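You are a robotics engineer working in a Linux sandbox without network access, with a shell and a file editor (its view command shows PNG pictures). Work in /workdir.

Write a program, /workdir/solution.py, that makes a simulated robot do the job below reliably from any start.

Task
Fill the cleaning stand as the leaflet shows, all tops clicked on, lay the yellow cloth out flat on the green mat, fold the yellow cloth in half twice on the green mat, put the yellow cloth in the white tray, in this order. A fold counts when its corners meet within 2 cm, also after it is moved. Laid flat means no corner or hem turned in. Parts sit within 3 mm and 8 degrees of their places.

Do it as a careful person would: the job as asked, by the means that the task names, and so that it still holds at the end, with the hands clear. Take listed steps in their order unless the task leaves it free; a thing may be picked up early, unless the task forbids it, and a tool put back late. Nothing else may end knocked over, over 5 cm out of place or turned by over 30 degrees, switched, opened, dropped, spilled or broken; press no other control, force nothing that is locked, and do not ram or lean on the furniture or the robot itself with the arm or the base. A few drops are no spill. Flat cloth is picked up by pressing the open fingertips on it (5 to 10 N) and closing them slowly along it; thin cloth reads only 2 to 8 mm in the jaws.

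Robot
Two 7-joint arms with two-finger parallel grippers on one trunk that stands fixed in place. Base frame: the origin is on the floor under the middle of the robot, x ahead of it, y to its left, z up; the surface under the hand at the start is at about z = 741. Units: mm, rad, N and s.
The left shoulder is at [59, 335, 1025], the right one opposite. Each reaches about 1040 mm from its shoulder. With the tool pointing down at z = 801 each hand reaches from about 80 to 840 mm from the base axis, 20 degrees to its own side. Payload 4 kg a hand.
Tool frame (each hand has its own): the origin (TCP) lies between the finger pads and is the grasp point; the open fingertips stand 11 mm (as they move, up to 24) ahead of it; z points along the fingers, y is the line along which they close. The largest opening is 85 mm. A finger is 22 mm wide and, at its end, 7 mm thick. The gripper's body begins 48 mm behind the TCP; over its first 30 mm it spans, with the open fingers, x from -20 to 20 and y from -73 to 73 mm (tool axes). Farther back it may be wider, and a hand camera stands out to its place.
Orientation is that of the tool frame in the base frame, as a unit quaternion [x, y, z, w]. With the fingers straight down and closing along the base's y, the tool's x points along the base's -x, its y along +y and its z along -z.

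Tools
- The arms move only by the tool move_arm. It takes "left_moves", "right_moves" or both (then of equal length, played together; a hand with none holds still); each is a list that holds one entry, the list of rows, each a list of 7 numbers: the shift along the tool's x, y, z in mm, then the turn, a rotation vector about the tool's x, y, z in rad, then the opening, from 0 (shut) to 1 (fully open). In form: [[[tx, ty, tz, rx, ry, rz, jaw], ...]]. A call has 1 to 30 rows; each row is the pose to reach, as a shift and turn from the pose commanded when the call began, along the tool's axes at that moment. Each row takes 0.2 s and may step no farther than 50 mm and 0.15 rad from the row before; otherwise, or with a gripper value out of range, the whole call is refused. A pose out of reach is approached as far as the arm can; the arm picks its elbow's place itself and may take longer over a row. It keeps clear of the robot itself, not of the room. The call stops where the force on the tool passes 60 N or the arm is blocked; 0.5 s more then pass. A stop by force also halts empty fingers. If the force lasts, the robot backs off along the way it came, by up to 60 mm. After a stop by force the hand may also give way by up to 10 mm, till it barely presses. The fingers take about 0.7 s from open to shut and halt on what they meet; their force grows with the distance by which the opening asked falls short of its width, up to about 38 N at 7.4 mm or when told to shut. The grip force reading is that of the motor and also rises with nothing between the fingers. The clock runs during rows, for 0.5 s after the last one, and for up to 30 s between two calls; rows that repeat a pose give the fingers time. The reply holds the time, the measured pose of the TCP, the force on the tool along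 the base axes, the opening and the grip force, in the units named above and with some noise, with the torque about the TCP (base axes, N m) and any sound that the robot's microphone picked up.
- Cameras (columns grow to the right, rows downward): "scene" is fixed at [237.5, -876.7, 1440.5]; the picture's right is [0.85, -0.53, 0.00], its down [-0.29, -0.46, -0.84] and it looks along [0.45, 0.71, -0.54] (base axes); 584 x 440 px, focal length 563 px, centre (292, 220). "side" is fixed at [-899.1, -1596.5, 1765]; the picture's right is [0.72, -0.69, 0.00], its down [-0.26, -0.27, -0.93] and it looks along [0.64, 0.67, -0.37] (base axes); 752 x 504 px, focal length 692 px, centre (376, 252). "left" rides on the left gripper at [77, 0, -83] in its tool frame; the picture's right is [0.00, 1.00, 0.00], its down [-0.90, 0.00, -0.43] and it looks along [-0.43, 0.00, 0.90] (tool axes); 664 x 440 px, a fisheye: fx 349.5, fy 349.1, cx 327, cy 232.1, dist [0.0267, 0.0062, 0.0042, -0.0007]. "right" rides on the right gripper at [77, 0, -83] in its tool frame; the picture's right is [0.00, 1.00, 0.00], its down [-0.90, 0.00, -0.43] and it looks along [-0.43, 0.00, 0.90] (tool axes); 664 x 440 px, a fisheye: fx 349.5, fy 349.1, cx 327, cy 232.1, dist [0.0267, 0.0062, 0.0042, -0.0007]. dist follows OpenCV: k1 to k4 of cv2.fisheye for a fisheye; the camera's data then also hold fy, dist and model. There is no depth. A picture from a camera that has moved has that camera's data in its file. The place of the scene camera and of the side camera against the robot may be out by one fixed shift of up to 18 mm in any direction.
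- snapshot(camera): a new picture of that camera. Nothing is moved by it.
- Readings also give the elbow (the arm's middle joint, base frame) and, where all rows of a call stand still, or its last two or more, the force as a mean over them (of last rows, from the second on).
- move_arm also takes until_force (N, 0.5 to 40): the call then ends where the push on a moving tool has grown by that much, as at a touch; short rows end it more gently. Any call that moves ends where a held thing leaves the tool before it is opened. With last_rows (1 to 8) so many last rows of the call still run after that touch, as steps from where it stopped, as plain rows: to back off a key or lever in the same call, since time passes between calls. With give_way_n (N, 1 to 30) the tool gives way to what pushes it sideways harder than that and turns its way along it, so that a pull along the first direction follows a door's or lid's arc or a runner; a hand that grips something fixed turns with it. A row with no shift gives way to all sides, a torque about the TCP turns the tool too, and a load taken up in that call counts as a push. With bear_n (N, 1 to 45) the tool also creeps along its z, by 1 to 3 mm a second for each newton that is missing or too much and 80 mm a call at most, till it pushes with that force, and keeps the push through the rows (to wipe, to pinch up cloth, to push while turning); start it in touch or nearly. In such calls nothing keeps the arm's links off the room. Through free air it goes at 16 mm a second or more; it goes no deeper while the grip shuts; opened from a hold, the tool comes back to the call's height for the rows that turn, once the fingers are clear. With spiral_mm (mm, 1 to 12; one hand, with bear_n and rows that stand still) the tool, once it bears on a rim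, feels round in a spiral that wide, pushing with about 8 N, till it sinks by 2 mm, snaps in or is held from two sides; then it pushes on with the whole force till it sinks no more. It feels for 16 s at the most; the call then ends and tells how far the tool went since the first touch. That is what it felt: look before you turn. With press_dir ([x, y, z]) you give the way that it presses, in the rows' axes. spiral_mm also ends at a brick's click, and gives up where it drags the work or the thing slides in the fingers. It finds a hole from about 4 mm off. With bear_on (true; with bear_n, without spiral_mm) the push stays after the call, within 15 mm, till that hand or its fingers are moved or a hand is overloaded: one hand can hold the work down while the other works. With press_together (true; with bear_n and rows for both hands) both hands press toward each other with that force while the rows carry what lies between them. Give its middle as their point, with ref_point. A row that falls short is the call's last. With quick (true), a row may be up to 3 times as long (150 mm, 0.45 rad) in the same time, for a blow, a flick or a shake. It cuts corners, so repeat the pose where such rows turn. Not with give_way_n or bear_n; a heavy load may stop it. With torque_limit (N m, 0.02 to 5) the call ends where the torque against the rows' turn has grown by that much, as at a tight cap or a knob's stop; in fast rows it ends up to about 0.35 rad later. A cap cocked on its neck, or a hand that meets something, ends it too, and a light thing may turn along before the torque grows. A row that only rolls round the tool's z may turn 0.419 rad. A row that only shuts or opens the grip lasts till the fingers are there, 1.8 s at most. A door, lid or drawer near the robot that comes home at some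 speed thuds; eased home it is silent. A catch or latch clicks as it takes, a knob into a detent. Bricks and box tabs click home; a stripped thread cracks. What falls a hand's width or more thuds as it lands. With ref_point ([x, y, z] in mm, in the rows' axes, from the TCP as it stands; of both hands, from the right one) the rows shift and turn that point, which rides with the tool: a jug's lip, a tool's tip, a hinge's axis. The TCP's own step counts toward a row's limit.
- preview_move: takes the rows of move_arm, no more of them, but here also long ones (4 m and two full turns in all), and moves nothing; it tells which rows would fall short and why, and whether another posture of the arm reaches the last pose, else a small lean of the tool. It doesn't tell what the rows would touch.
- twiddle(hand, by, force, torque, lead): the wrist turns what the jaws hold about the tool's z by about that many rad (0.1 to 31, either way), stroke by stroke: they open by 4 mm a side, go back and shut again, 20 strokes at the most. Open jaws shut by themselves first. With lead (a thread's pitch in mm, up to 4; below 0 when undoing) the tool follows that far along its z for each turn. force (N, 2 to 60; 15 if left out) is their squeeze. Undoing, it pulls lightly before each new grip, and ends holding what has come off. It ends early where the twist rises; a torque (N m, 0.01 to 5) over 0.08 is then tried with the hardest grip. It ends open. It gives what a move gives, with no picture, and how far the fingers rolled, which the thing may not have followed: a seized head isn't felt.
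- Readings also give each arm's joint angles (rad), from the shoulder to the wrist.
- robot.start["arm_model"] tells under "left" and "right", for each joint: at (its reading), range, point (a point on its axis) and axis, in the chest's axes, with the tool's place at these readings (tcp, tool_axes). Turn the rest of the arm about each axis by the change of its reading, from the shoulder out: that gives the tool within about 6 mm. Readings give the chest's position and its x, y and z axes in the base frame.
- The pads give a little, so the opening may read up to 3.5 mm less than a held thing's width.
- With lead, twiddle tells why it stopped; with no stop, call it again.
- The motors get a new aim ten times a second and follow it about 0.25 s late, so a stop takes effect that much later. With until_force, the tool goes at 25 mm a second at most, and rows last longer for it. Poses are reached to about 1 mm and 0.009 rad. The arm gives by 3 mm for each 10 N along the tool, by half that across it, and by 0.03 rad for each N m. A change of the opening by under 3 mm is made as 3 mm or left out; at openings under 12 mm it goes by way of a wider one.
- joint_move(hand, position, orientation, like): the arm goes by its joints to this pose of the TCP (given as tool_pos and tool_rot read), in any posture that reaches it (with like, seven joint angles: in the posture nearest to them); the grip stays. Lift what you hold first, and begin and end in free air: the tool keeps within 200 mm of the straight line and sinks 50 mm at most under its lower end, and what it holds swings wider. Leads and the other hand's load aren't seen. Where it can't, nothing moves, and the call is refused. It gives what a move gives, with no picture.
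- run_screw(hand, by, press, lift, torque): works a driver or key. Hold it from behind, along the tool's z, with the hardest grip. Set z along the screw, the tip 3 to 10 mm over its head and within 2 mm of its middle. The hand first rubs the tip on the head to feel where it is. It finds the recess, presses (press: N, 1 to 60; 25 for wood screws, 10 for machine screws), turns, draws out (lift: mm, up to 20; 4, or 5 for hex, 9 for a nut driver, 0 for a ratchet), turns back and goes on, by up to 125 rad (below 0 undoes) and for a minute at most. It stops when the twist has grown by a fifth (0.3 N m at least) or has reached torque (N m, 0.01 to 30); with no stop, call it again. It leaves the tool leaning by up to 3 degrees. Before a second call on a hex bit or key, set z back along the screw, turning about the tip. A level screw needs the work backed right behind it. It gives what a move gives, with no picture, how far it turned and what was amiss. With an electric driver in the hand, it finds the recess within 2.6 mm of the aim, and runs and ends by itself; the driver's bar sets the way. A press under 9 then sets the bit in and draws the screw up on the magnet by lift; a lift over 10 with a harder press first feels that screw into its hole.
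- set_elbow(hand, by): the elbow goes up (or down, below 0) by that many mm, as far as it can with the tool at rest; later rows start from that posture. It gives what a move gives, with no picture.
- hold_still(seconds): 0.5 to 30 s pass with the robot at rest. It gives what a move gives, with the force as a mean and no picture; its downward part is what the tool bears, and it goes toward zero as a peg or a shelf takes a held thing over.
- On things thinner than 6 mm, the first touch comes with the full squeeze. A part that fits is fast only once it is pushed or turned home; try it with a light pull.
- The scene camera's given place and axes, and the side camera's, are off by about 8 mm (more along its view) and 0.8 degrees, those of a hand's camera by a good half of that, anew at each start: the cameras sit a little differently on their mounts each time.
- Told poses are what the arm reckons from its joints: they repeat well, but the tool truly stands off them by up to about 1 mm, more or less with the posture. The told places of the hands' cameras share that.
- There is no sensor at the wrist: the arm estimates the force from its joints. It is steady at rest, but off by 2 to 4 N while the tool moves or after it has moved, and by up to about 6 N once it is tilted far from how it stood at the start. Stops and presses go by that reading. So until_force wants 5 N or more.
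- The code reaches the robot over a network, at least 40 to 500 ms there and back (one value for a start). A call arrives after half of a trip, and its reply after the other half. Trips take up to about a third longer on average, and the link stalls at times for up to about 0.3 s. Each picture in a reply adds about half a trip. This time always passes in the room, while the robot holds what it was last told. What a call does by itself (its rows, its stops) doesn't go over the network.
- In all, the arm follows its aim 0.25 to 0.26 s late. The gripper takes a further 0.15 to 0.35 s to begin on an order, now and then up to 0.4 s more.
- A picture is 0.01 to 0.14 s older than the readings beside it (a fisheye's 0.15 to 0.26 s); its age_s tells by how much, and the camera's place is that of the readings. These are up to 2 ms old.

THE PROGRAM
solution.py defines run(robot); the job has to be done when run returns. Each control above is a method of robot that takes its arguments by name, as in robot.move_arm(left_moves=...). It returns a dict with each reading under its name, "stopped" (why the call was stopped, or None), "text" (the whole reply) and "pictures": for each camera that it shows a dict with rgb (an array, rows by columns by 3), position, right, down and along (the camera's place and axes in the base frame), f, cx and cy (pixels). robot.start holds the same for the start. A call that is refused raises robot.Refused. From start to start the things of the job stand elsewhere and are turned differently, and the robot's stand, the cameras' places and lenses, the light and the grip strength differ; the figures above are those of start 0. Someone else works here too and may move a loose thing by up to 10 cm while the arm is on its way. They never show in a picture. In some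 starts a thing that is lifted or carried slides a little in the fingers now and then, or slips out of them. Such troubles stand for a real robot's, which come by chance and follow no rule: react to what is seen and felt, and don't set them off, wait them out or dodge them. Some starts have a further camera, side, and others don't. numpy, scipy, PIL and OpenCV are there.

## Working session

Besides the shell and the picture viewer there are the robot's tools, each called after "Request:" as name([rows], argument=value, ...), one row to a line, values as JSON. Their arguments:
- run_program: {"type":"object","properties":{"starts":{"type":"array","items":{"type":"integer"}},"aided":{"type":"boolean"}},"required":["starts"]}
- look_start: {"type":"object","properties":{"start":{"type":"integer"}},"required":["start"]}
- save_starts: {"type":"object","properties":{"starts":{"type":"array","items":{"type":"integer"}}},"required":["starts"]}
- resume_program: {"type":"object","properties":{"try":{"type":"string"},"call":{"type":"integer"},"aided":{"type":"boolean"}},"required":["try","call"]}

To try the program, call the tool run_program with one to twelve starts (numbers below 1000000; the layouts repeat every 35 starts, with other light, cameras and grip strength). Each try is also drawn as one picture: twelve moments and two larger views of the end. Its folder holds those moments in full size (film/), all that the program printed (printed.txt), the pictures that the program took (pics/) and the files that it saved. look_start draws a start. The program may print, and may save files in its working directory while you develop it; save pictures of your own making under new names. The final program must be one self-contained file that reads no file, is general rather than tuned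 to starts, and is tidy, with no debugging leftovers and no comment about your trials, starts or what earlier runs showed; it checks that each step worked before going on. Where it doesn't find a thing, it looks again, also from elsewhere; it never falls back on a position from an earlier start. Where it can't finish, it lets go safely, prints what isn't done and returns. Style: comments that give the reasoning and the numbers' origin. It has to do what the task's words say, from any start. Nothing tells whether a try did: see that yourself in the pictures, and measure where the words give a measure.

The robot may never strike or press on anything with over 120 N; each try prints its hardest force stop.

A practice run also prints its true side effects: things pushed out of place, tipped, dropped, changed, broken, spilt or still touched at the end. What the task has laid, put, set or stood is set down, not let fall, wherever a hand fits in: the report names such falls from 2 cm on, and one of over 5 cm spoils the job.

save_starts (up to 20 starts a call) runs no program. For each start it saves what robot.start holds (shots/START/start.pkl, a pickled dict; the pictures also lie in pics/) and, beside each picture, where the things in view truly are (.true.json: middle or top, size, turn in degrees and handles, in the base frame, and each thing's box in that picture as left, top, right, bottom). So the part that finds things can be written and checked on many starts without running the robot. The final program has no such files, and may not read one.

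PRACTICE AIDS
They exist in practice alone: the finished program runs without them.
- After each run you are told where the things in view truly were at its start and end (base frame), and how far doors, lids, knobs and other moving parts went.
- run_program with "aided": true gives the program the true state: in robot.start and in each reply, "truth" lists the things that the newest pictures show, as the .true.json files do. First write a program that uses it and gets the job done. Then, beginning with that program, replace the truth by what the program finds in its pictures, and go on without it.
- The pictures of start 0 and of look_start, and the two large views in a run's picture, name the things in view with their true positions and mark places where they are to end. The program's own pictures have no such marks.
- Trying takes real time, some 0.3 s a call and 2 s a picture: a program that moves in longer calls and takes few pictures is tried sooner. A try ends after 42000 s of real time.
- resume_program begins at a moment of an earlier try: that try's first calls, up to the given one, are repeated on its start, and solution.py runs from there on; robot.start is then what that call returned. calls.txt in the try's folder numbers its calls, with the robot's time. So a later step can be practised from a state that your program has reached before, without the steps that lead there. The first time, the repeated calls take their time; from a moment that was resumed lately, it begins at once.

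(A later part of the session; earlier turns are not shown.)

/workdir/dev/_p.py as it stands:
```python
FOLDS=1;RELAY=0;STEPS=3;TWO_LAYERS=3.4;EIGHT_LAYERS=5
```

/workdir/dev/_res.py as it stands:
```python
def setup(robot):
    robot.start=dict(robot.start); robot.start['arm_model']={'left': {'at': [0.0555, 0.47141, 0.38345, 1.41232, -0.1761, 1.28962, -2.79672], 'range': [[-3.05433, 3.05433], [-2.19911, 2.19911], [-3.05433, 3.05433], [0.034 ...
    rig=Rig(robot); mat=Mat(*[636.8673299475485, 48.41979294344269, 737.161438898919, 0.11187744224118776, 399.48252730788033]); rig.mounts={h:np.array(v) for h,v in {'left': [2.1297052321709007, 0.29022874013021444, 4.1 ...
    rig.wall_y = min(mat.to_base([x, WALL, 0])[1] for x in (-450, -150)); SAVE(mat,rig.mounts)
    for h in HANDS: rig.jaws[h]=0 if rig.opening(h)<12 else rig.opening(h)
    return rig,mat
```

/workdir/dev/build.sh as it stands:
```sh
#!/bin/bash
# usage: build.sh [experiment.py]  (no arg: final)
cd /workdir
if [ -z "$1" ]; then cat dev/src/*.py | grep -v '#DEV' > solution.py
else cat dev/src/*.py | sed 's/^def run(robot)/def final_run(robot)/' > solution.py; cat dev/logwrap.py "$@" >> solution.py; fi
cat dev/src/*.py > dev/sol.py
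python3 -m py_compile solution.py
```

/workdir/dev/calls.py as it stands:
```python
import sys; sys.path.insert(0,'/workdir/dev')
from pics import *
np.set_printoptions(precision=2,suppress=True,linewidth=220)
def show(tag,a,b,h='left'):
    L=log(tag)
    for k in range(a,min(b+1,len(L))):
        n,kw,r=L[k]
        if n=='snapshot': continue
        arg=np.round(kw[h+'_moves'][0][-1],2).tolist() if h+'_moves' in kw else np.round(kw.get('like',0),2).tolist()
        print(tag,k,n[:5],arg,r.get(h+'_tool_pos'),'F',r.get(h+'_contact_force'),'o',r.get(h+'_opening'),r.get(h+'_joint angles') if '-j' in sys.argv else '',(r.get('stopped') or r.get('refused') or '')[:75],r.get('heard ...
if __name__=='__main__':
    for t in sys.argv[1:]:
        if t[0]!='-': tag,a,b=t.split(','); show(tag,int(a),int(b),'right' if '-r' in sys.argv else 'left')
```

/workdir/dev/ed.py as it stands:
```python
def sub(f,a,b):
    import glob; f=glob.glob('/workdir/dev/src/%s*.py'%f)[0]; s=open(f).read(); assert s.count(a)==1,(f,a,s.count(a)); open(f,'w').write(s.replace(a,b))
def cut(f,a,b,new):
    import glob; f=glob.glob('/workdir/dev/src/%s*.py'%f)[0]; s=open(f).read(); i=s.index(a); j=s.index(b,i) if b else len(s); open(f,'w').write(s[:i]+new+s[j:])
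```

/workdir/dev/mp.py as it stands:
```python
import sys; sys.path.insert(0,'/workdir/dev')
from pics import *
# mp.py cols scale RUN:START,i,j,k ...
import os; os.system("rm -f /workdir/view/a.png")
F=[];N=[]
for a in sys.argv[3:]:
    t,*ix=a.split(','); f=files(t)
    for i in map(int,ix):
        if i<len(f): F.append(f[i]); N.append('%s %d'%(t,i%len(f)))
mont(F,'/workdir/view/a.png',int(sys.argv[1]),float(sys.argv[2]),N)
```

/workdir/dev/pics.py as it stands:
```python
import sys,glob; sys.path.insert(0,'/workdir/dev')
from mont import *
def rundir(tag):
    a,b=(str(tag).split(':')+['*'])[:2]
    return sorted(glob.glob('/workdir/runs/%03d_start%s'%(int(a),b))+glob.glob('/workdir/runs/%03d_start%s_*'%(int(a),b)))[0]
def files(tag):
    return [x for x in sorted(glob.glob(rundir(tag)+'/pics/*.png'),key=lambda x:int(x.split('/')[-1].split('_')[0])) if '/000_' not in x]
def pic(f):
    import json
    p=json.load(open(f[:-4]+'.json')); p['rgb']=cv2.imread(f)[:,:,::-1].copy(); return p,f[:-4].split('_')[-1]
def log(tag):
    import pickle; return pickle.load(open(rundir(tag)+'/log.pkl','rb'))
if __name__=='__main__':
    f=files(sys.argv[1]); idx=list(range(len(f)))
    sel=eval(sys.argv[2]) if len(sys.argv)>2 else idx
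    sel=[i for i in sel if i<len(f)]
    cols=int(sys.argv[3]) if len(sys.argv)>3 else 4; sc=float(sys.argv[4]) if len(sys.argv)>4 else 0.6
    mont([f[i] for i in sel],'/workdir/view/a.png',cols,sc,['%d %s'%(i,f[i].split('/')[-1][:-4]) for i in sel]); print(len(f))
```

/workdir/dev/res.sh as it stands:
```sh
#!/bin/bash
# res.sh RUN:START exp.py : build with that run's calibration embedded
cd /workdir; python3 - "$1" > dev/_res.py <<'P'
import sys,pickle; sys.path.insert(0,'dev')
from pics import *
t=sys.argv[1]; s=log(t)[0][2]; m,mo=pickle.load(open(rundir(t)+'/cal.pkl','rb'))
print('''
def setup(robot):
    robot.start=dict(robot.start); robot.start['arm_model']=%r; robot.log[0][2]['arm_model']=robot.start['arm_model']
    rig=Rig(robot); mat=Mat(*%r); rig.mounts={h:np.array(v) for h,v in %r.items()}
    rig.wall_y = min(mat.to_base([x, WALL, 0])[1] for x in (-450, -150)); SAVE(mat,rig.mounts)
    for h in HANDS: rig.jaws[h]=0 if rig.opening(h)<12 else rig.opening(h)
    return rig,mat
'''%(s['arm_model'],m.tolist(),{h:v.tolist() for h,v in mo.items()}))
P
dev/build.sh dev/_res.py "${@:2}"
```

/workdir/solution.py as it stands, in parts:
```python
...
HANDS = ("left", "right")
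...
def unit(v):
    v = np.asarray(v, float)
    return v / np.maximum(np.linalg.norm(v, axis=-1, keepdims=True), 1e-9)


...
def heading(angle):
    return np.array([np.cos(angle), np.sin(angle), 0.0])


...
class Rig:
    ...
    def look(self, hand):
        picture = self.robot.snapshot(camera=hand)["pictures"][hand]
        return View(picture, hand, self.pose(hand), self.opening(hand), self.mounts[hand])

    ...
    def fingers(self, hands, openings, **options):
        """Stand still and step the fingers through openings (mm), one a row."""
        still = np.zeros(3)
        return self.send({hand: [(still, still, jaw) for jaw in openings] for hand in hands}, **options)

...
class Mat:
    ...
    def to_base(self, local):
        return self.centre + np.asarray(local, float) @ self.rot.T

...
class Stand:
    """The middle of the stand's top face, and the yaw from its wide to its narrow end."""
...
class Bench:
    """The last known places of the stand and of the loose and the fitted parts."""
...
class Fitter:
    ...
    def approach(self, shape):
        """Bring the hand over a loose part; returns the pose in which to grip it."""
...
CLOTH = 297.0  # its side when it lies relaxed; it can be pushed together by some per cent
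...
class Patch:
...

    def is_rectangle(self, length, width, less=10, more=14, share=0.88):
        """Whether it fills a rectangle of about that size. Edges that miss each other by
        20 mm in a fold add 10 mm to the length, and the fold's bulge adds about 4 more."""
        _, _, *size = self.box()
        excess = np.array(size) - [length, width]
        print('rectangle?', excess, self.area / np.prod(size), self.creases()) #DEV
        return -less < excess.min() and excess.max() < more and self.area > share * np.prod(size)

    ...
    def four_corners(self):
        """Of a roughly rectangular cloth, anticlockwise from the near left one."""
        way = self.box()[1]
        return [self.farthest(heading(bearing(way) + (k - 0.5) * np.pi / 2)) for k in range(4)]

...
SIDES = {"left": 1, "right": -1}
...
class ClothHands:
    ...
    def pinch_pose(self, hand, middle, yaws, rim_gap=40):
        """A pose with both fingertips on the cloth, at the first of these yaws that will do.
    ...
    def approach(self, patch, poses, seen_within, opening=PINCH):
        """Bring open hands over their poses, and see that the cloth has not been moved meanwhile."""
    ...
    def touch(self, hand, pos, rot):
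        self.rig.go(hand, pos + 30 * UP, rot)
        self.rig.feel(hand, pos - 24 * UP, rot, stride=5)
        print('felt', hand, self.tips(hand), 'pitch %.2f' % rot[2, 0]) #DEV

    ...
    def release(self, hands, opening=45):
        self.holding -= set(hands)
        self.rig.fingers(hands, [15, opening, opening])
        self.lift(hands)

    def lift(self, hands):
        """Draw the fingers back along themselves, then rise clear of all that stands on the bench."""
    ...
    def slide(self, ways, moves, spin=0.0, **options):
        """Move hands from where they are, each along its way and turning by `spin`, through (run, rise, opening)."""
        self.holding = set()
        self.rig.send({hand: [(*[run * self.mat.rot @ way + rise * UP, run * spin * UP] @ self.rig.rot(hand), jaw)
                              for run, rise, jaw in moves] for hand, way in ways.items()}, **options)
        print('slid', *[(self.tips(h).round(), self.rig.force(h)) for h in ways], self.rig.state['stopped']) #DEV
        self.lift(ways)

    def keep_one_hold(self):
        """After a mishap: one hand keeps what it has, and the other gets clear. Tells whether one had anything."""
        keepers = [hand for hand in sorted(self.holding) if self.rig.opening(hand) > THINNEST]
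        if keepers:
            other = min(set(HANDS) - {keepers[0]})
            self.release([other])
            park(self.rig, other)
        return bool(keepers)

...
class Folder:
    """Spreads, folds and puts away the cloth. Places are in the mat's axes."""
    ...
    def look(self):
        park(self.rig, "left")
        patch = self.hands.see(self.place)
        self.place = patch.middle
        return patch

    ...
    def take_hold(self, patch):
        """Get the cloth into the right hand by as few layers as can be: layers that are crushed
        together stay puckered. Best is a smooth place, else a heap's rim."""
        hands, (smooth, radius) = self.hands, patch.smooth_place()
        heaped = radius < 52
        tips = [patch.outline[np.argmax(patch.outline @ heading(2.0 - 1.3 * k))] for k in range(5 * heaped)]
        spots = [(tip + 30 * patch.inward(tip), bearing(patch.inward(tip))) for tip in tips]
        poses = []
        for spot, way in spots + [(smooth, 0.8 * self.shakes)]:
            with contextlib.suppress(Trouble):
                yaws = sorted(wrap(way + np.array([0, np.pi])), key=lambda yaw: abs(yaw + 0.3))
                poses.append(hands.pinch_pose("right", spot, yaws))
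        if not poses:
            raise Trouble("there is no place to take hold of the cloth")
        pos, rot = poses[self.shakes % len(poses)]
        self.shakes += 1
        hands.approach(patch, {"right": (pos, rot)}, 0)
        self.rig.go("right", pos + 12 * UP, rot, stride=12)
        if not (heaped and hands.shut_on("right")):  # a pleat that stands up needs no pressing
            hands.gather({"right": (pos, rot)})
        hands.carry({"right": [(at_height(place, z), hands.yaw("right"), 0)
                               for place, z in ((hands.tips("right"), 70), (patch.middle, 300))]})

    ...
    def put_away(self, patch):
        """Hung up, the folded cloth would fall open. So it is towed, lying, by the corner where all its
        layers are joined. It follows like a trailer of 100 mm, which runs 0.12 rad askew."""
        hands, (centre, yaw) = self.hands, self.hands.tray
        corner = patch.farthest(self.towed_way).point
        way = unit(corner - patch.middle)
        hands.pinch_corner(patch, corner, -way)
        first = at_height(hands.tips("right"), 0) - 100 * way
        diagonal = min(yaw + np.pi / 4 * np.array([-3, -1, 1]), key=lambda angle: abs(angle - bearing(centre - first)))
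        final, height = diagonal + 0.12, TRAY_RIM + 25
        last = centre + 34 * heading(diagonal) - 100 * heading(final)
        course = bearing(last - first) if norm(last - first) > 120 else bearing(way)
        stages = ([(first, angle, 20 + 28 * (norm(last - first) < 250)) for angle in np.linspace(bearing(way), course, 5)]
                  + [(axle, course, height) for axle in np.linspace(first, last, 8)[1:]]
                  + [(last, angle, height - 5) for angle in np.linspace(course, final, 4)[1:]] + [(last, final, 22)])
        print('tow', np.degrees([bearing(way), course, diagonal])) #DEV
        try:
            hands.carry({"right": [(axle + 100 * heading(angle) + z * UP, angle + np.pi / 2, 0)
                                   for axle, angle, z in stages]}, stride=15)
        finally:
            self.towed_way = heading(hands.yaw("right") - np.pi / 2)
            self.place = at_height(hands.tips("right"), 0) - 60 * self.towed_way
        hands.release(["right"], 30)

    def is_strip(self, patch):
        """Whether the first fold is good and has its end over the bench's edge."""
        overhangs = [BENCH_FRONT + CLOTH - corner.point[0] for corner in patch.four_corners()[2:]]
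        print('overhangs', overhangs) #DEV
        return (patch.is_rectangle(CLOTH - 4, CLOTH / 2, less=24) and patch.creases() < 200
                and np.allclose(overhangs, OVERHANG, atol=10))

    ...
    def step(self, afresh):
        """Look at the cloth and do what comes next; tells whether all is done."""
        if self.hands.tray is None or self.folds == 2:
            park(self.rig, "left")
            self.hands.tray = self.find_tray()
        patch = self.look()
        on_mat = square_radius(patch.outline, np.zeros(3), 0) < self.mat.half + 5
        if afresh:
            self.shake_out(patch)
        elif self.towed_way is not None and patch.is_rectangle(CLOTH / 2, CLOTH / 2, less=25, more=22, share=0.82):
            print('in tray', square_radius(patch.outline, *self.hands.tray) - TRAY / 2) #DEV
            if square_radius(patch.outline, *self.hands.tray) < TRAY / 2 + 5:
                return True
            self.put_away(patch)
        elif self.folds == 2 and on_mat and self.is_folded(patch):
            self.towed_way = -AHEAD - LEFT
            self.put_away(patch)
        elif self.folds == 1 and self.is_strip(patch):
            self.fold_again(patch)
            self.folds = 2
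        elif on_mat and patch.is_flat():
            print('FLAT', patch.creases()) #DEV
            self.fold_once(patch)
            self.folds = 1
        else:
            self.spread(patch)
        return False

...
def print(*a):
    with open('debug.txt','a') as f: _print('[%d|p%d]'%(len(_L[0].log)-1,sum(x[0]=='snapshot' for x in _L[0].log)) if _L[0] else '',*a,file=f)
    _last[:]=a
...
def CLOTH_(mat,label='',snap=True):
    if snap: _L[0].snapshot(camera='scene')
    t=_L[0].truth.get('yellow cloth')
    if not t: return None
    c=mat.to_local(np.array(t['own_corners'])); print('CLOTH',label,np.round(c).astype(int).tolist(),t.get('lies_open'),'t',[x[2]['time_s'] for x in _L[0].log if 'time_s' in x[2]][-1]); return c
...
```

View /workdir/view/a.png

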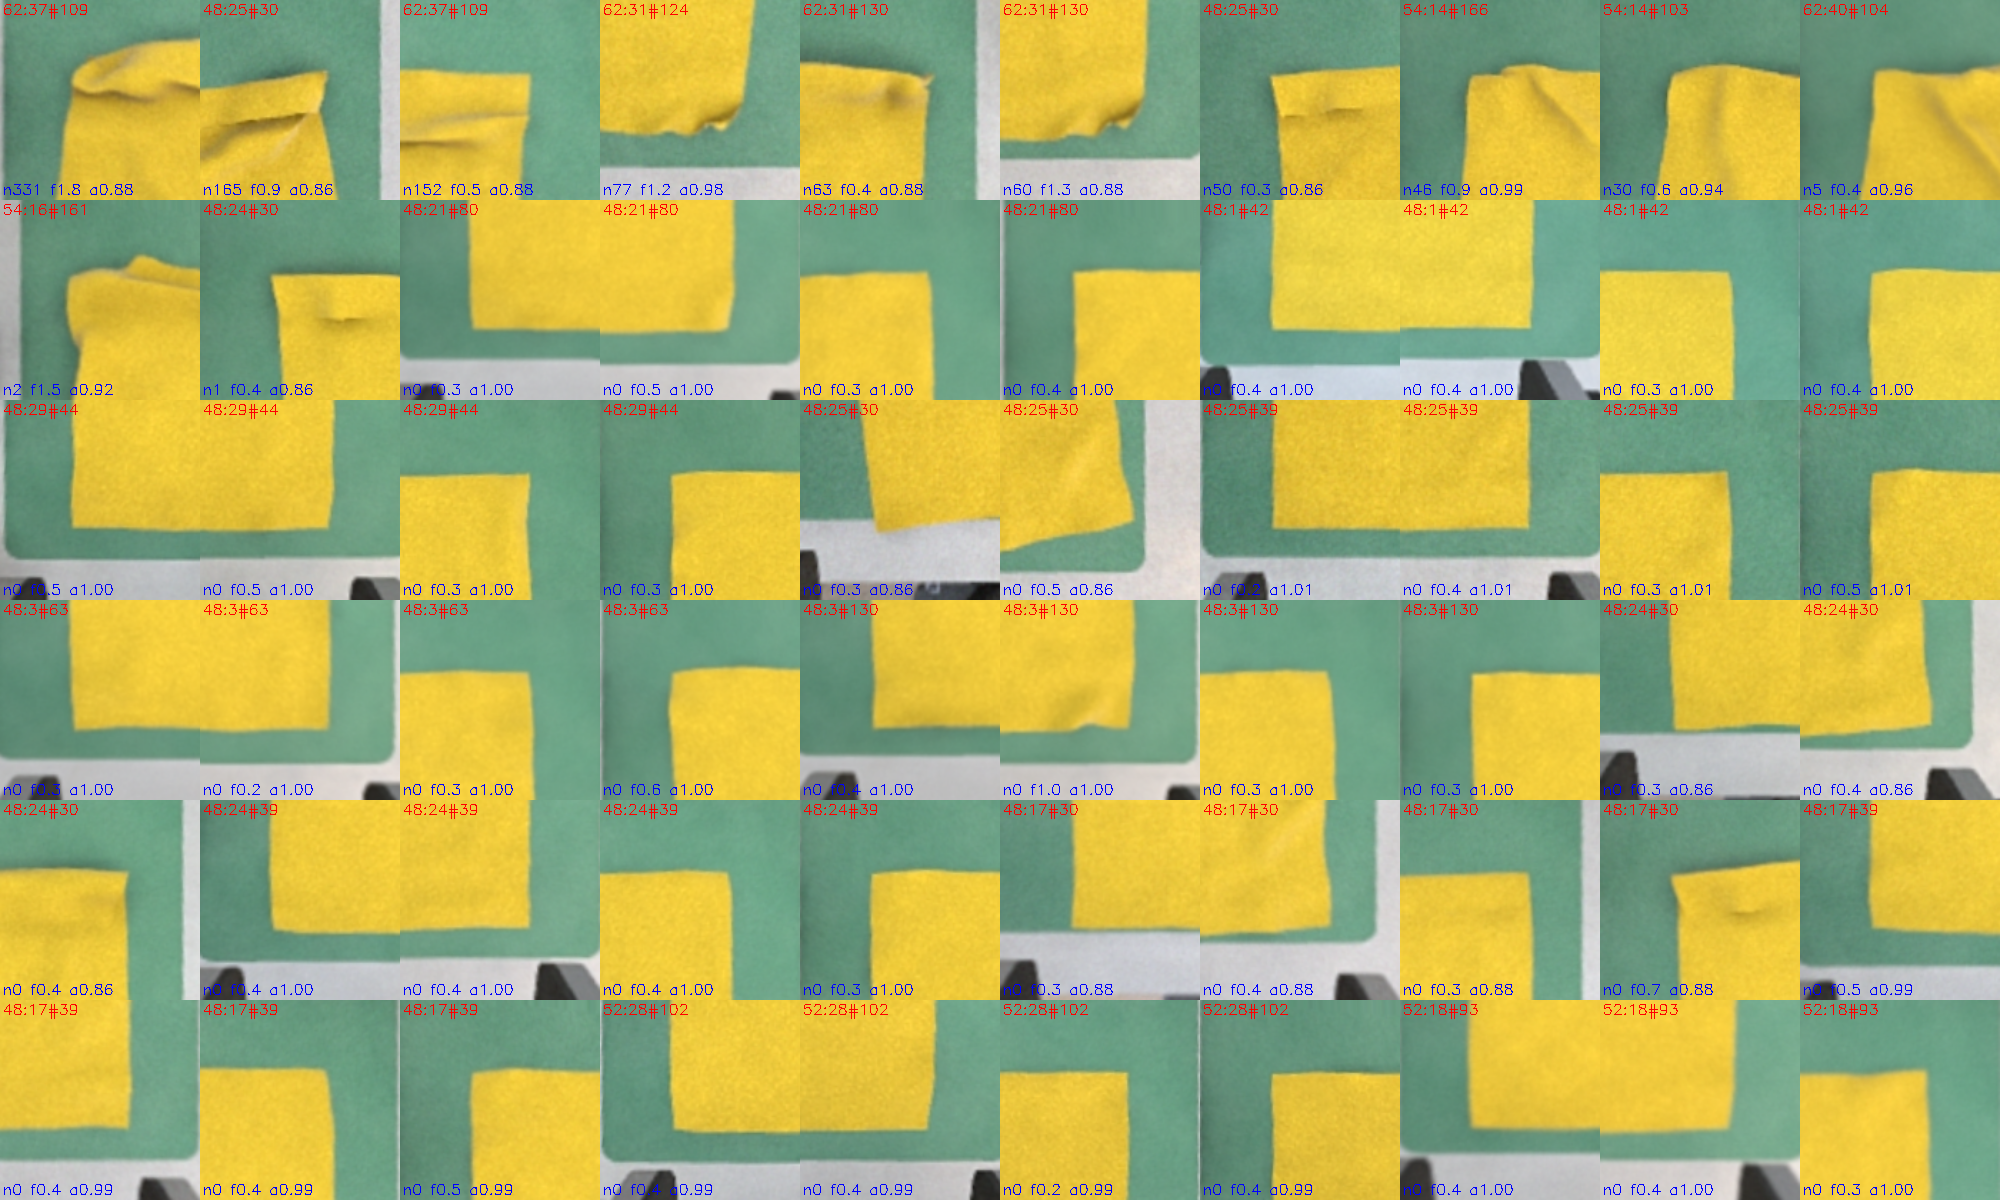

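```bash
cd /workdir && cat > /tmp/e.py <<'EOF'
import sys; sys.path.insert(0,'/workdir/dev')
from ed import *
sub('75','''    def keep_one_hold(self):''','''    def stroke_out(self, patch, corner):
        """One hand holds the cloth down, and the other strokes a pucker out over that corner."""
        way = unit(corner.tip - patch.middle)
        holder, hand = sorted(HANDS, key=lambda hand: SIDES[hand] * way[1])
        poses = {hand: self.pose(corner.tip - 55 * way, self.pinch_pose(hand, corner.tip + 35 * way, [0], 15)[1]),
                 holder: self.pinch_pose(holder, corner.tip - CLOTH * way, [0])}
        self.approach(patch, poses, 0, 0)
        for own, pose in poses.items():
            self.touch(own, *pose)
        self.rig.fingers([holder], [0] * 8, bear_n=22, bear_on=True)
        self.slide({hand: way}, [(run, 0, 0) for run in (0, 0, *np.linspace(0, 90, 22))], bear_n=10)
        self.lift([holder])

    def keep_one_hold(self):''')
sub('80','for spot, way in spots + [(smooth, 0.8 * self.shakes)]:','for spot, way in spots + [(smooth, 0.8 * self.shakes), (patch.middle, 0.0)]:')
sub('80','last = centre + 34 * heading(diagonal) - 100 * heading(final)','last = centre + 38 * heading(diagonal + 0.15) - 100 * heading(final)')
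sub('80','less=25, more=22, share=0.82','less=25, more=12, share=0.85')
sub('80','patch.is_rectangle(CLOTH - 4, CLOTH / 2, less=24) and','patch.is_rectangle(CLOTH - 4, CLOTH / 2, less=24) and')
sub('70','less=10, more=14, share=0.88','less=10, more=14, share=0.92')
sub('80','''        hands.release(["right"], 30)''','''        print('towed'); self.rig.look('right'); CLOTH_(self.mat, 'towed', False) #DEV
        hands.release(["right"], 30)''')
EOF
python3 /tmp/e.py
cat > dev/e22.py <<'EOF'
def main(robot):
    rig,mat=setup(robot); B=Bench(mat); B.stand=Stand(mat.to_base([70,330,28]),mat.yaw-np.pi/2); F=Folder(rig,B); F.place=np.array([-20,-10,0.])
    F.hands.tray=(np.array([250,-350,0.]),0)
    for k in CORNERS:
        print('=====')
        P=F.look(); F.hands.stroke_out(P,P.four_corners()[k])
    print('=====')
    F.look()
EOF
echo "CORNERS=[1,1,3]" > dev/_p.py; dev/res.sh 62:31 dev/_p.py dev/e22.py; python3 -c "import ast;ast.parse(open('solution.py').read())"; sed -n 529,534p runs/062_start31/calls.txt
```

```text
529 1213.3 s joint_move
530 1215.0 s move_arm
531 1215.2 s snapshot
532 1220.6 s joint_move
533 1222.2 s move_arm
534 1229.1 s joint_move
```

Request:
resume_program(try="062_start31", call=531, aided=true)

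```text
start 31: the program ran to its end; ended at 1375 s after 59 calls; force stops 0; side effects: none; picture: runs/063_start31/film.png
truly, at the start (base frame, mm): screen spray bottle middle [633.0, 449.0, 774.0], turned 47.0 degrees; dust blower bulb middle [565.0, 268.0, 771.0], turned -134.0 degrees; glue remover bottle middle [540.0, 428.0, 764.0], turned -150.0 degrees; swab tube middle [496.0, 208.0, 767.0], turned -5.0 degrees; lens brush middle [422.0, 227.0, 765.0], turned -124.0 degrees; spray cap middle [473.0, 277.0, 743.0], turned 9.0 degrees; blower nozzle middle [559.0, 354.0, 738.0], turned -169.0 degrees; dropper cap middle [426.0, 284.0, 739.0], turned 167.0 degrees; swab cap middle [605.0, 183.0, 739.0], turned -158.0 degrees; yellow cloth middle [481.0, -410.0, 748.0], its own corners [[559.0, -376.0, 731.0], [530.0, -453.0, 731.0], [403.0, -446.0, 731.0], [385.0, -319.0, 731.0]], 30% lying open; green mat top [589.0, -32.0, 732.0], turned -91.0 degrees; tray top [753.0, -379.0, 734.0], turned -91.0 degrees; cleaning stand middle [663.0, 298.0, 745.0], turned -91.0 degrees; white tray middle [753.0, -379.0, 743.0], turned -91.0 degrees
truly, at the end (base frame, mm): screen spray bottle middle [664.0, 374.0, 782.0], turned 47.0 degrees; dust blower bulb middle [663.0, 320.0, 779.0], turned -138.0 degrees; glue remover bottle middle [664.0, 272.0, 772.0], turned -150.0 degrees; swab tube middle [662.0, 237.0, 775.0], turned -4.0 degrees; lens brush middle [662.0, 207.0, 773.0], turned -124.0 degrees; spray cap middle [664.0, 374.0, 817.0], turned -38.0 degrees; blower nozzle middle [663.0, 320.0, 832.0], turned -135.0 degrees; dropper cap middle [664.0, 272.0, 801.0], turned 58.0 degrees; swab cap middle [662.0, 237.0, 807.0],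 turned -110.0 degrees; yellow cloth middle [549.0, -34.0, 743.0], its own corners [[699.0, -104.0, 733.0], [418.0, -95.0, 739.0], [535.0, 149.0, 742.0], [618.0, -64.0, 769.0]], 49% lying open; green mat top [589.0, -32.0, 732.0], turned -91.0 degrees; tray top [753.0, -379.0, 734.0], turned -91.0 degrees
truly, parts that move: teal mailer left inner wall turns from 90 (shut) to 0 (open) degrees: 0 at the start, 0 to 0 on the way, 0 at the end; teal mailer left wall top turns from 90 (shut) to 0 (open) degrees: 0 at the start, 0 to 0 on the way, 0 at the end; teal mailer left front ear turns from 90 (shut) to 0 (open) degrees: -0 at the start, -0 to -0 on the way, -0 at the end; teal mailer left outer wall turns from 90 (shut) to 0 (open) degrees: 0 at the start, 0 to 0 on the way, 0 at the end; teal mailer left back ear turns from 90 (shut) to 0 (open) degrees: 0 at the start, 0 to 0 on the way, 0 at the end
real 185 s; CLOTH  [[111, -71, 1], [-170, -65, 7], [-56, 180, 10], [29, -32, 37]] 0.49 t 1374.3
```

```bash
cd /workdir; cat runs/063_start31/debug.txt | cut -c1-220; cd dev; python3 top.py 4 500 63:31,0,1,2,3; python3 calls.py 63:31,8,22 | cut -c1-260
```

```text
[0|p0] true mat {'name': 'green mat', 'top': [589.0, -32.0, 732.0], 'size': [392.0, 392.0], 'yaw': -91.0}
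[0|p0] =====
[5|p1] patch True 0.98 box [299. 300.] [290. 286. 299. 269.] [0.4 1.3 0.3 0.9]
[5|p1] CLOTH  [[114, -147, 1], [-171, -105, 8], [-151, 172, 8], [100, 129, 1]] 0.98 t 1219.3
[12|p1] felt right [-128.01  -73.57    1.42] pitch 0.00
[14|p1] felt left [59.23 80.04  1.83] pitch 0.00
[16|p1] slid (array([-186., -120.,    1.]), array([15.2, 10.9,  7.9])) None
[18|p1] =====
[23|p2] patch True 0.63 box [260. 318.] [206. 228. 284. 247.] [0.4 0.6 0.4 0.8]
[23|p2] CLOTH  [[100, -135, 1], [-106, -30, 7], [-127, 170, 7], [100, 130, 1]] 0.63 t 1271.0
[30|p2] felt right [-57.33  -0.38   1.22] pitch 0.00
[32|p2] felt left [148.07 126.17   0.92] pitch 0.20
[34|p2] slid (array([-130.,  -45.,    1.]), array([ 5. ,  3.5, 10.9])) None
[36|p2] =====
[41|p3] patch True 0.86 box [295. 294.] [257. 288. 291. 264.] [0.3 0.7 0.3 0.7]
[41|p3] CLOTH  [[98, -145, 1], [-180, -74, 7], [-144, 175, 5], [100, 130, 1]] 0.87 t 1323.8
[48|p3] felt left [ 72.68 105.14   1.97] pitch 0.10
[50|p3] felt right [-100.25  -63.27    1.41] pitch 0.00
[52|p3] slid (array([133., 156.,   2.]), array([-10.2,  -7.3,   9.6])) None
[54|p3] =====
[59|p4] patch True 0.47 box [241. 303.] [ 76. 279. 308. 205.] [4.8 2.2 0.5 0.5]
[59|p4] CLOTH  [[111, -71, 1], [-170, -65, 7], [-56, 180, 10], [29, -32, 37]] 0.49 t 1374.3
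63:31 8 joint [0.41, 1.06, 0.17, 0.53, -0.15, 1.56, -0.31] [695.7, 85.3, 915.9] F [1.3, 1.3, -1.4] o 85.2   
63:31 9 move_ [0.0, 0.0, 0.0, 0.0, 0.0, 0.0, 0.0] [695.8, 84.9, 916.3] F [1.7, 1.3, -1.8] o 0.0   
63:31 10 move_ [-46.27, 37.6, 90.32, 0.0, -0.0, 0.0, 0.0] [649.4, 48.3, 825.9] F [1.0, 0.7, 1.0] o 0.0   
63:31 11 move_ 0 [649.4, 48.3, 826.0] F [1.0, 0.8, 1.3] o 0.0   
63:31 12 move_ 0 [649.4, 48.3, 826.0] F [1.2, 0.8, 1.2] o 0.0  stopped in row 8 (right hand): the force on the tool changed by as much as  
63:31 13 move_ [-0.31, 0.55, 39.94, 0.0, -0.0, 0.0, 0.0] [648.6, 47.4, 786.2] F [1.0, 0.4, -1.4] o 0.0   
63:31 14 move_ [0.47, -0.39, 54.14, 0.0, -0.0, 0.0, 0.0] [649.4, 47.6, 757.9] F [2.2, 0.5, 1.3] o 0.0  stopped in row 8 (left hand): the force on the tool changed by as much as w 
63:31 15 move_ [0.0, 0.0, 0.0, 0.0, 0.0, 0.0, 0.0] [649.7, 47.4, 757.6] F [-5.1, 4.0, 21.9] o 0.0   
63:31 16 move_ 0 [649.3, 45.5, 757.7] F [-5.5, 2.6, 21.3] o 0.0   
63:31 17 move_ 0 [649.7, 45.5, 757.7] F [-4.5, 2.3, 20.6] o 0.0   
63:31 18 move_ [0.75, 0.99, -169.65, -0.0, 0.0, -0.0, 0.0] [650.2, 46.6, 912.4] F [1.5, 0.9, -0.3] o 0.0   
63:31 19 joint [2.56, 0.19, 2.64, 2.05, -0.09, 1.25, 0.12] [299.6, 299.9, 1029.6] F [1.9, 0.7, 0.2] o 0.0   
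63:31 20 move_ [0.0, 0.0, 0.0, 0.0, 0.0, 0.0, 1.0] [300.0, 300.0, 1030.1] F [1.8, 0.2, 0.1] o 85.2   
63:31 21 joint [0.91, 0.42, 0.33, 1.3, 0.01, 1.24, -0.64] [299.9, 299.9, 1030.1] F [2.0, 0.2, -0.1] o 85.2   
63:31 22 move_ 0 [300.0, 299.9, 1030.1] F [1.8, 0.2, -0.1] o 85.2   
```

View /workdir/view/a.png

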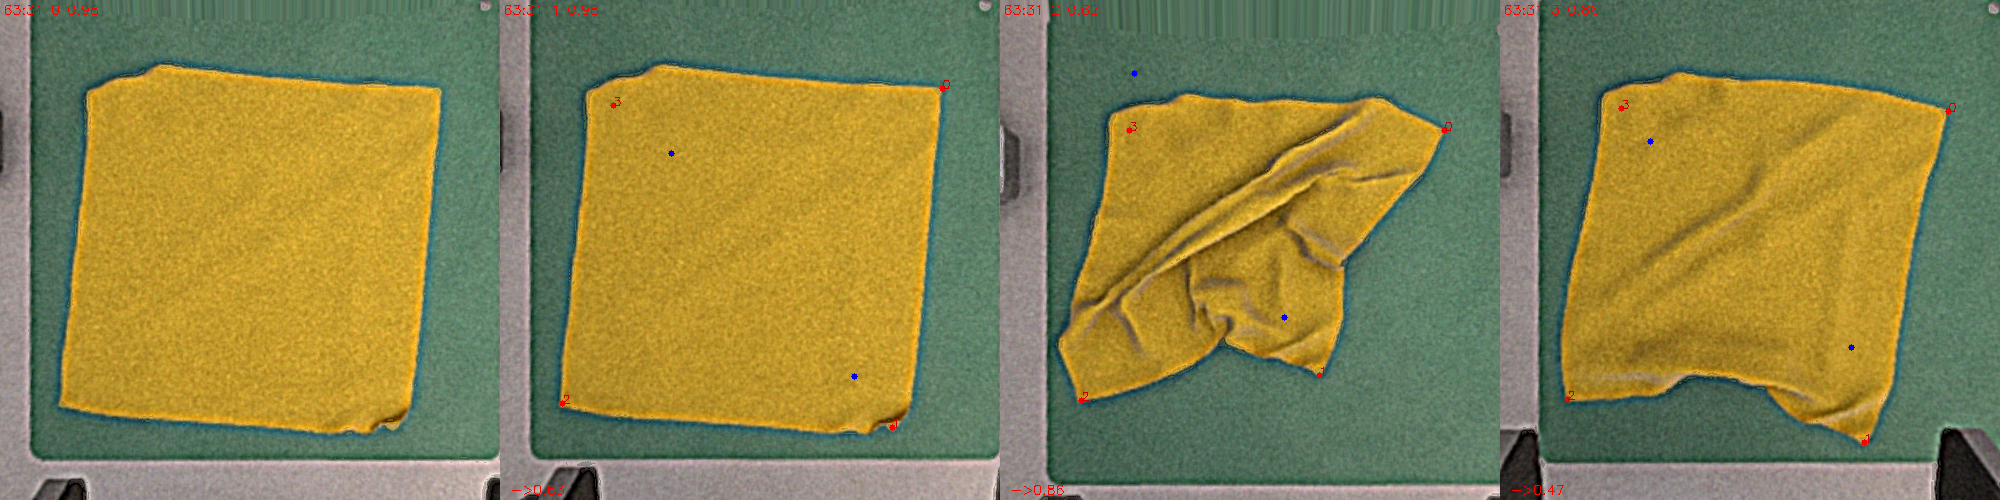

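```bash
cd /workdir && cat > /tmp/e.py <<'EOF'
import sys; sys.path.insert(0,'/workdir/dev')
from ed import *
sub('75','for run in (0, 0, *np.linspace(0, 90, 22))], bear_n=10)','for run in (0, 0, *np.linspace(0, OUT, 14), *np.linspace(OUT, BACK, 10), BACK, BACK)], bear_n=BEAR)')
sub('75','corner.tip - 55 * way','corner.tip - INSIDE * way')
EOF
python3 /tmp/e.py; echo "CORNERS=[1,3];OUT=85;BACK=10;BEAR=10;INSIDE=55" > dev/_p.py; dev/res.sh 62:31 dev/_p.py dev/e22.py
```

```text
(no output)
```

Request:
resume_program(try="062_start31", call=531, aided=true)

```text
start 31: the program ran to its end; ended at 1324 s after 41 calls; force stops 0; side effects: none; picture: runs/064_start31/film.png
truly, at the start (base frame, mm): screen spray bottle middle [633.0, 449.0, 774.0], turned 47.0 degrees; dust blower bulb middle [565.0, 268.0, 771.0], turned -134.0 degrees; glue remover bottle middle [540.0, 428.0, 764.0], turned -150.0 degrees; swab tube middle [496.0, 208.0, 767.0], turned -5.0 degrees; lens brush middle [422.0, 227.0, 765.0], turned -124.0 degrees; spray cap middle [473.0, 277.0, 743.0], turned 9.0 degrees; blower nozzle middle [559.0, 354.0, 738.0], turned -169.0 degrees; dropper cap middle [426.0, 284.0, 739.0], turned 167.0 degrees; swab cap middle [605.0, 183.0, 739.0], turned -158.0 degrees; yellow cloth middle [481.0, -410.0, 748.0], its own corners [[559.0, -376.0, 731.0], [530.0, -453.0, 731.0], [403.0, -446.0, 731.0], [385.0, -319.0, 731.0]], 30% lying open; green mat top [589.0, -32.0, 732.0], turned -91.0 degrees; tray top [753.0, -379.0, 734.0], turned -91.0 degrees; cleaning stand middle [663.0, 298.0, 745.0], turned -91.0 degrees; white tray middle [753.0, -379.0, 743.0], turned -91.0 degrees
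truly, at the end (base frame, mm): screen spray bottle middle [664.0, 374.0, 782.0], turned 47.0 degrees; dust blower bulb middle [663.0, 320.0, 779.0], turned -138.0 degrees; glue remover bottle middle [664.0, 272.0, 772.0], turned -150.0 degrees; swab tube middle [662.0, 237.0, 775.0], turned -4.0 degrees; lens brush middle [662.0, 207.0, 773.0], turned -124.0 degrees; spray cap middle [664.0, 374.0, 817.0], turned -38.0 degrees; blower nozzle middle [663.0, 320.0, 832.0], turned -135.0 degrees; dropper cap middle [664.0, 272.0, 801.0], turned 58.0 degrees; swab cap middle [662.0, 237.0, 807.0], turned -110.0 degrees; yellow cloth middle [571.0, -9.0, 736.0], its own corners [[694.0, -140.0, 733.0], [417.0, -118.0, 737.0], [478.0, 143.0, 738.0], [722.0, 113.0, 733.0]], 82% lying open; green mat top [589.0, -32.0, 732.0], turned -91.0 degrees; tray top [753.0, -379.0, 734.0], turned -91.0 degrees
real 147 s; CLOTH  [[106, -107, 1], [-171, -88, 5], [-113, 173, 6], [131, 146, 1]] 0.82 t 1323.2
```

```bash
cd /workdir; cat runs/064_start31/debug.txt | cut -c1-220; cd dev; python3 top.py 3 600 64:31,1,2,3
```

```text
[0|p0] true mat {'name': 'green mat', 'top': [589.0, -32.0, 732.0], 'size': [392.0, 392.0], 'yaw': -91.0}
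[0|p0] =====
[5|p1] patch True 0.98 box [299. 300.] [290. 286. 299. 269.] [0.4 1.3 0.3 0.9]
[5|p1] CLOTH  [[114, -147, 1], [-171, -105, 8], [-151, 172, 8], [100, 129, 1]] 0.98 t 1219.2
[12|p1] felt right [-128.28  -72.93    1.29] pitch 0.00
[14|p1] felt left [60.18 79.55  1.81] pitch 0.00
[16|p1] slid (array([-137.,  -80.,    1.]), array([-0.9, -3. ,  9.1])) None
[18|p1] =====
[23|p2] patch True 0.81 box [290. 294.] [245. 234. 302. 277.] [0.4 1.  1.1 0.6]
[23|p2] CLOTH  [[63, -148, 1], [-170, -104, 6], [-159, 129, 8], [100, 129, 1]] 0.81 t 1271.6
[30|p2] felt left [ 70.29 104.01   1.86] pitch 0.10
[32|p2] felt right [-105.71  -61.64    1.59] pitch 0.00
[34|p2] slid (array([ 85., 114.,   2.]), array([ 6. ,  5.2, 10. ])) None
[36|p2] =====
[41|p3] patch True 0.82 box [293. 289.] [280. 278. 259. 243.] [0.5 1.2 0.4 0.8]
[41|p3] CLOTH  [[106, -107, 1], [-171, -88, 5], [-113, 173, 6], [131, 146, 1]] 0.82 t 1323.2Traceback (most recent call last):
  File "/workdir/dev/top.py", line 8, in <module>
    V=R.view(int(i))
  File "/workdir/dev/t_cal.py", line 15, in view
    p,h=pic(s.f[i]); r=s.st[i]
                       ~~~~^^^
IndexError: list index out of range
```

View /workdir/view/a.png

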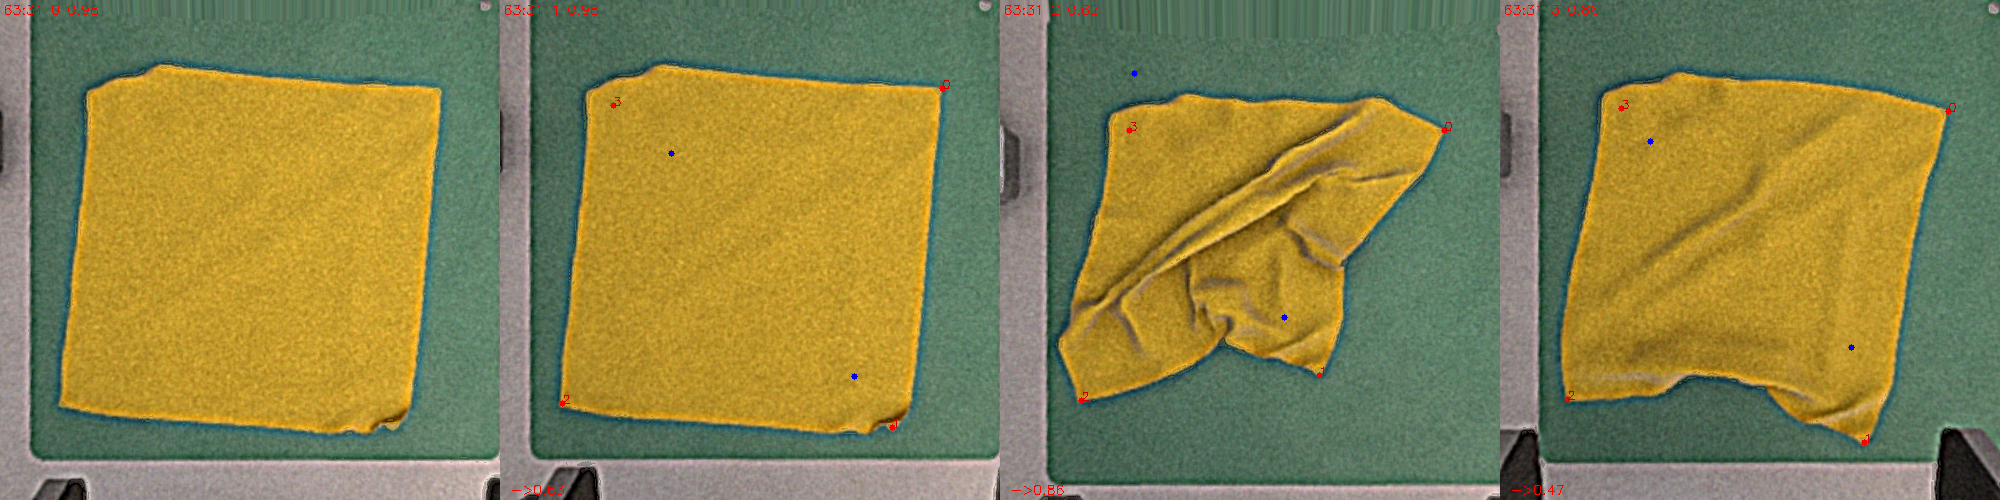

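```bash
cd /workdir/dev; python3 mp.py 3 1 64:31,1,2,3 63:31,2,3,4
```

```text
(no output)
```

View /workdir/view/a.png

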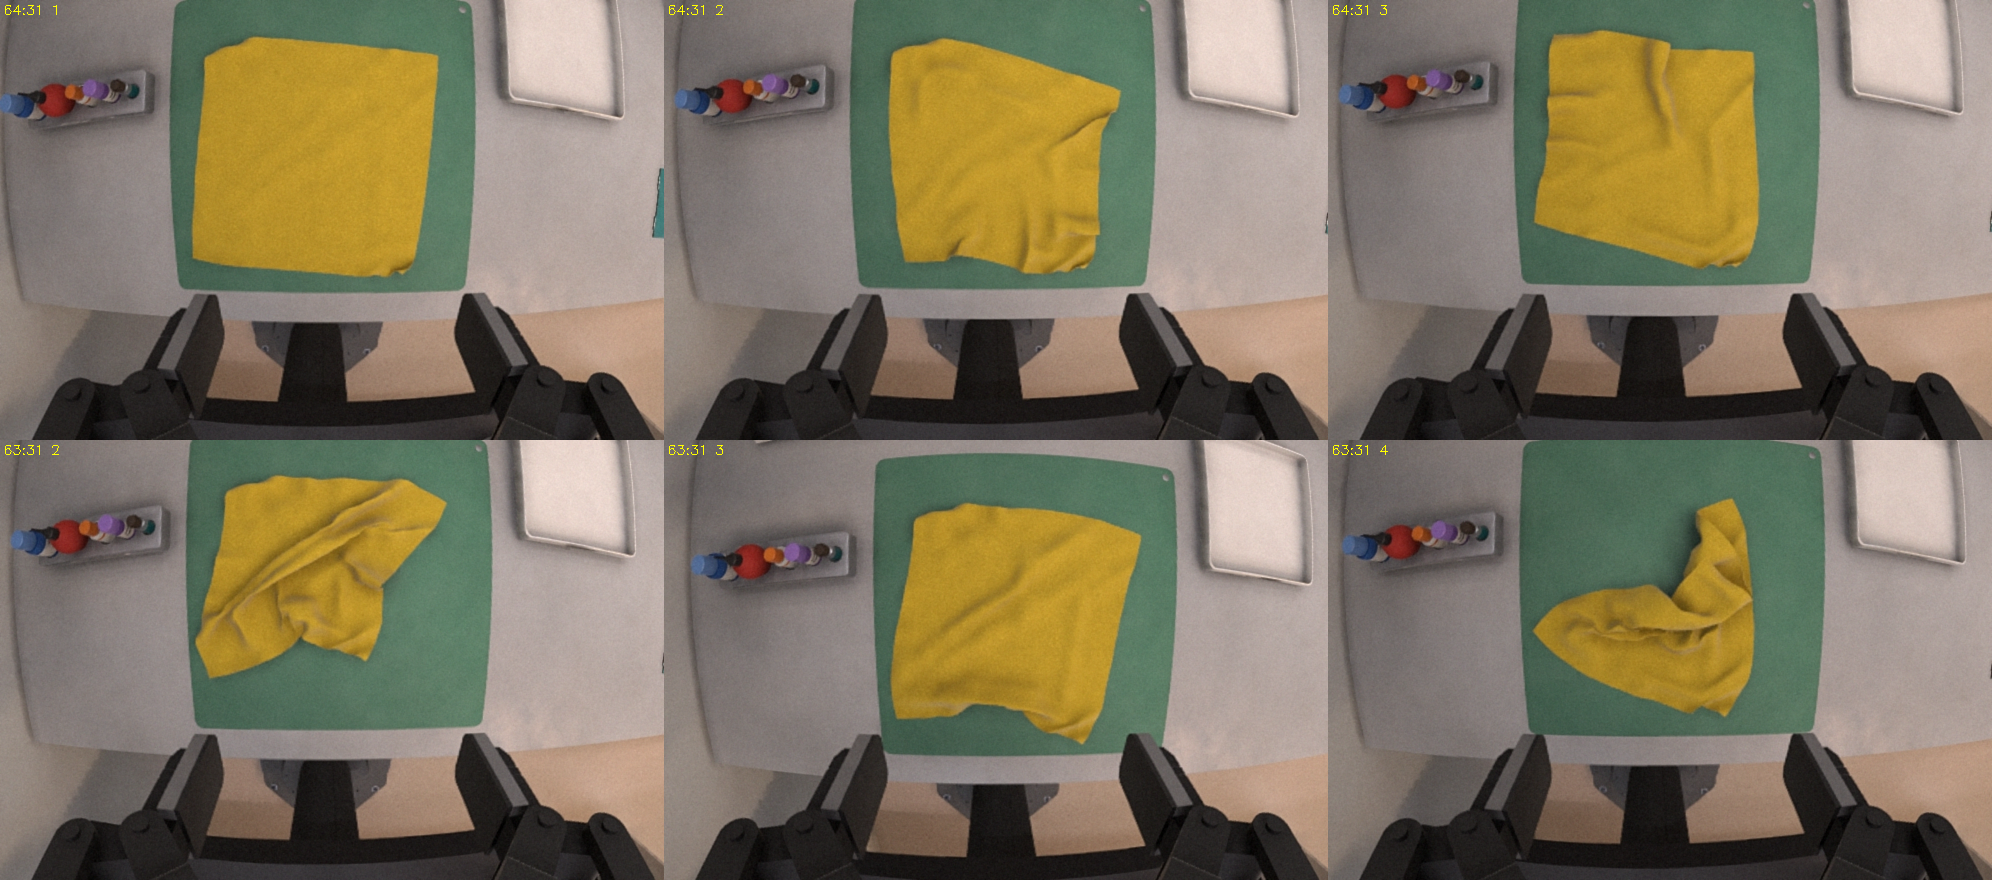

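```bash
cd /workdir; echo "CORNERS=[1,1];OUT=80;BACK=25;BEAR=14;INSIDE=9" > dev/_p.py; dev/res.sh 62:31 dev/_p.py dev/e22.py
```

```text
(no output)
```

Request:
resume_program(try="062_start31", call=531, aided=true)

```text
start 31: the program ran to its end; ended at 1326 s after 41 calls; force stops 1, the hardest at 63 N; side effects: none; picture: runs/065_start31/film.png
truly, at the start (base frame, mm): screen spray bottle middle [633.0, 449.0, 774.0], turned 47.0 degrees; dust blower bulb middle [565.0, 268.0, 771.0], turned -134.0 degrees; glue remover bottle middle [540.0, 428.0, 764.0], turned -150.0 degrees; swab tube middle [496.0, 208.0, 767.0], turned -5.0 degrees; lens brush middle [422.0, 227.0, 765.0], turned -124.0 degrees; spray cap middle [473.0, 277.0, 743.0], turned 9.0 degrees; blower nozzle middle [559.0, 354.0, 738.0], turned -169.0 degrees; dropper cap middle [426.0, 284.0, 739.0], turned 167.0 degrees; swab cap middle [605.0, 183.0, 739.0], turned -158.0 degrees; yellow cloth middle [481.0, -410.0, 748.0], its own corners [[559.0, -376.0, 731.0], [530.0, -453.0, 731.0], [403.0, -446.0, 731.0], [385.0, -319.0, 731.0]], 30% lying open; green mat top [589.0, -32.0, 732.0], turned -91.0 degrees; tray top [753.0, -379.0, 734.0], turned -91.0 degrees; cleaning stand middle [663.0, 298.0, 745.0], turned -91.0 degrees; white tray middle [753.0, -379.0, 743.0], turned -91.0 degrees
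truly, at the end (base frame, mm): screen spray bottle middle [664.0, 374.0, 782.0], turned 47.0 degrees; dust blower bulb middle [663.0, 320.0, 779.0], turned -138.0 degrees; glue remover bottle middle [664.0, 272.0, 772.0], turned -150.0 degrees; swab tube middle [662.0, 237.0, 775.0], turned -4.0 degrees; lens brush middle [662.0, 207.0, 773.0], turned -124.0 degrees; spray cap middle [664.0, 374.0, 817.0], turned -38.0 degrees; blower nozzle middle [663.0, 320.0, 832.0], turned -135.0 degrees; dropper cap middle [664.0, 272.0, 801.0], turned 58.0 degrees; swab cap middle [662.0, 237.0, 807.0], turned -110.0 degrees; yellow cloth middle [596.0, 9.0, 738.0], its own corners [[667.0, -175.0, 733.0], [568.0, -6.0, 736.0], [468.0, 162.0, 739.0], [695.0, 94.0, 733.0]], 64% lying open; green mat top [589.0, -32.0, 732.0], turned -91.0 degrees; tray top [753.0, -379.0, 734.0], turned -91.0 degrees
real 146 s; CLOTH  [[80, -142, 1], [-21, 25, 4], [-124, 192, 7], [104, 127, 1]] 0.64 t 1325.6
```

```bash
cd /workdir; cat runs/065_start31/debug.txt | cut -c1-220; cd dev; python3 mp.py 3 1 65:31,1,2,3
```

```text
[0|p0] true mat {'name': 'green mat', 'top': [589.0, -32.0, 732.0], 'size': [392.0, 392.0], 'yaw': -91.0}
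[0|p0] =====
[5|p1] patch True 0.98 box [300. 298.] [289. 286. 299. 268.] [0.4 1.2 0.3 0.9]
[5|p1] CLOTH  [[114, -147, 1], [-171, -105, 8], [-151, 172, 8], [100, 129, 1]] 0.98 t 1219.3
[12|p1] felt right [-163.86 -102.47    2.41] pitch 0.00
[14|p1] felt left [58.99 79.23  2.11] pitch 0.00
[16|p1] slid (array([-212., -137.,   -2.]), array([-34.3, -14.7,  14.1])) None
[18|p1] =====
[23|p2] patch True 0.86 box [295. 296.] [235. 287. 300. 274.] [0.4 0.6 0.4 0.8]
[23|p2] CLOTH  [[74, -149, 1], [-202, -80, 1], [-155, 149, 8], [100, 130, 1]] 0.86 t 1272.3
[30|p2] felt right [-191.6   -74.81    1.67] pitch 0.00
[32|p2] felt left [61.63 63.66  1.83] pitch 0.00
[34|p2] slid (array([-257., -107.,  -20.]), array([-2.2, -0.7,  4.7])) stopped in row 26 (right hand): the force on the tool passed its limit at 63 N (the readings are from after the stop); the commanded pose is now the 
[36|p2] =====
[41|p3] patch True 0.64 box [270. 315.] [169. 250. 291. 251.] [0.4 3.3 0.9 0.7]
[41|p3] CLOTH  [[80, -142, 1], [-21, 25, 4], [-124, 192, 7], [104, 127, 1]] 0.64 t 1325.6
```

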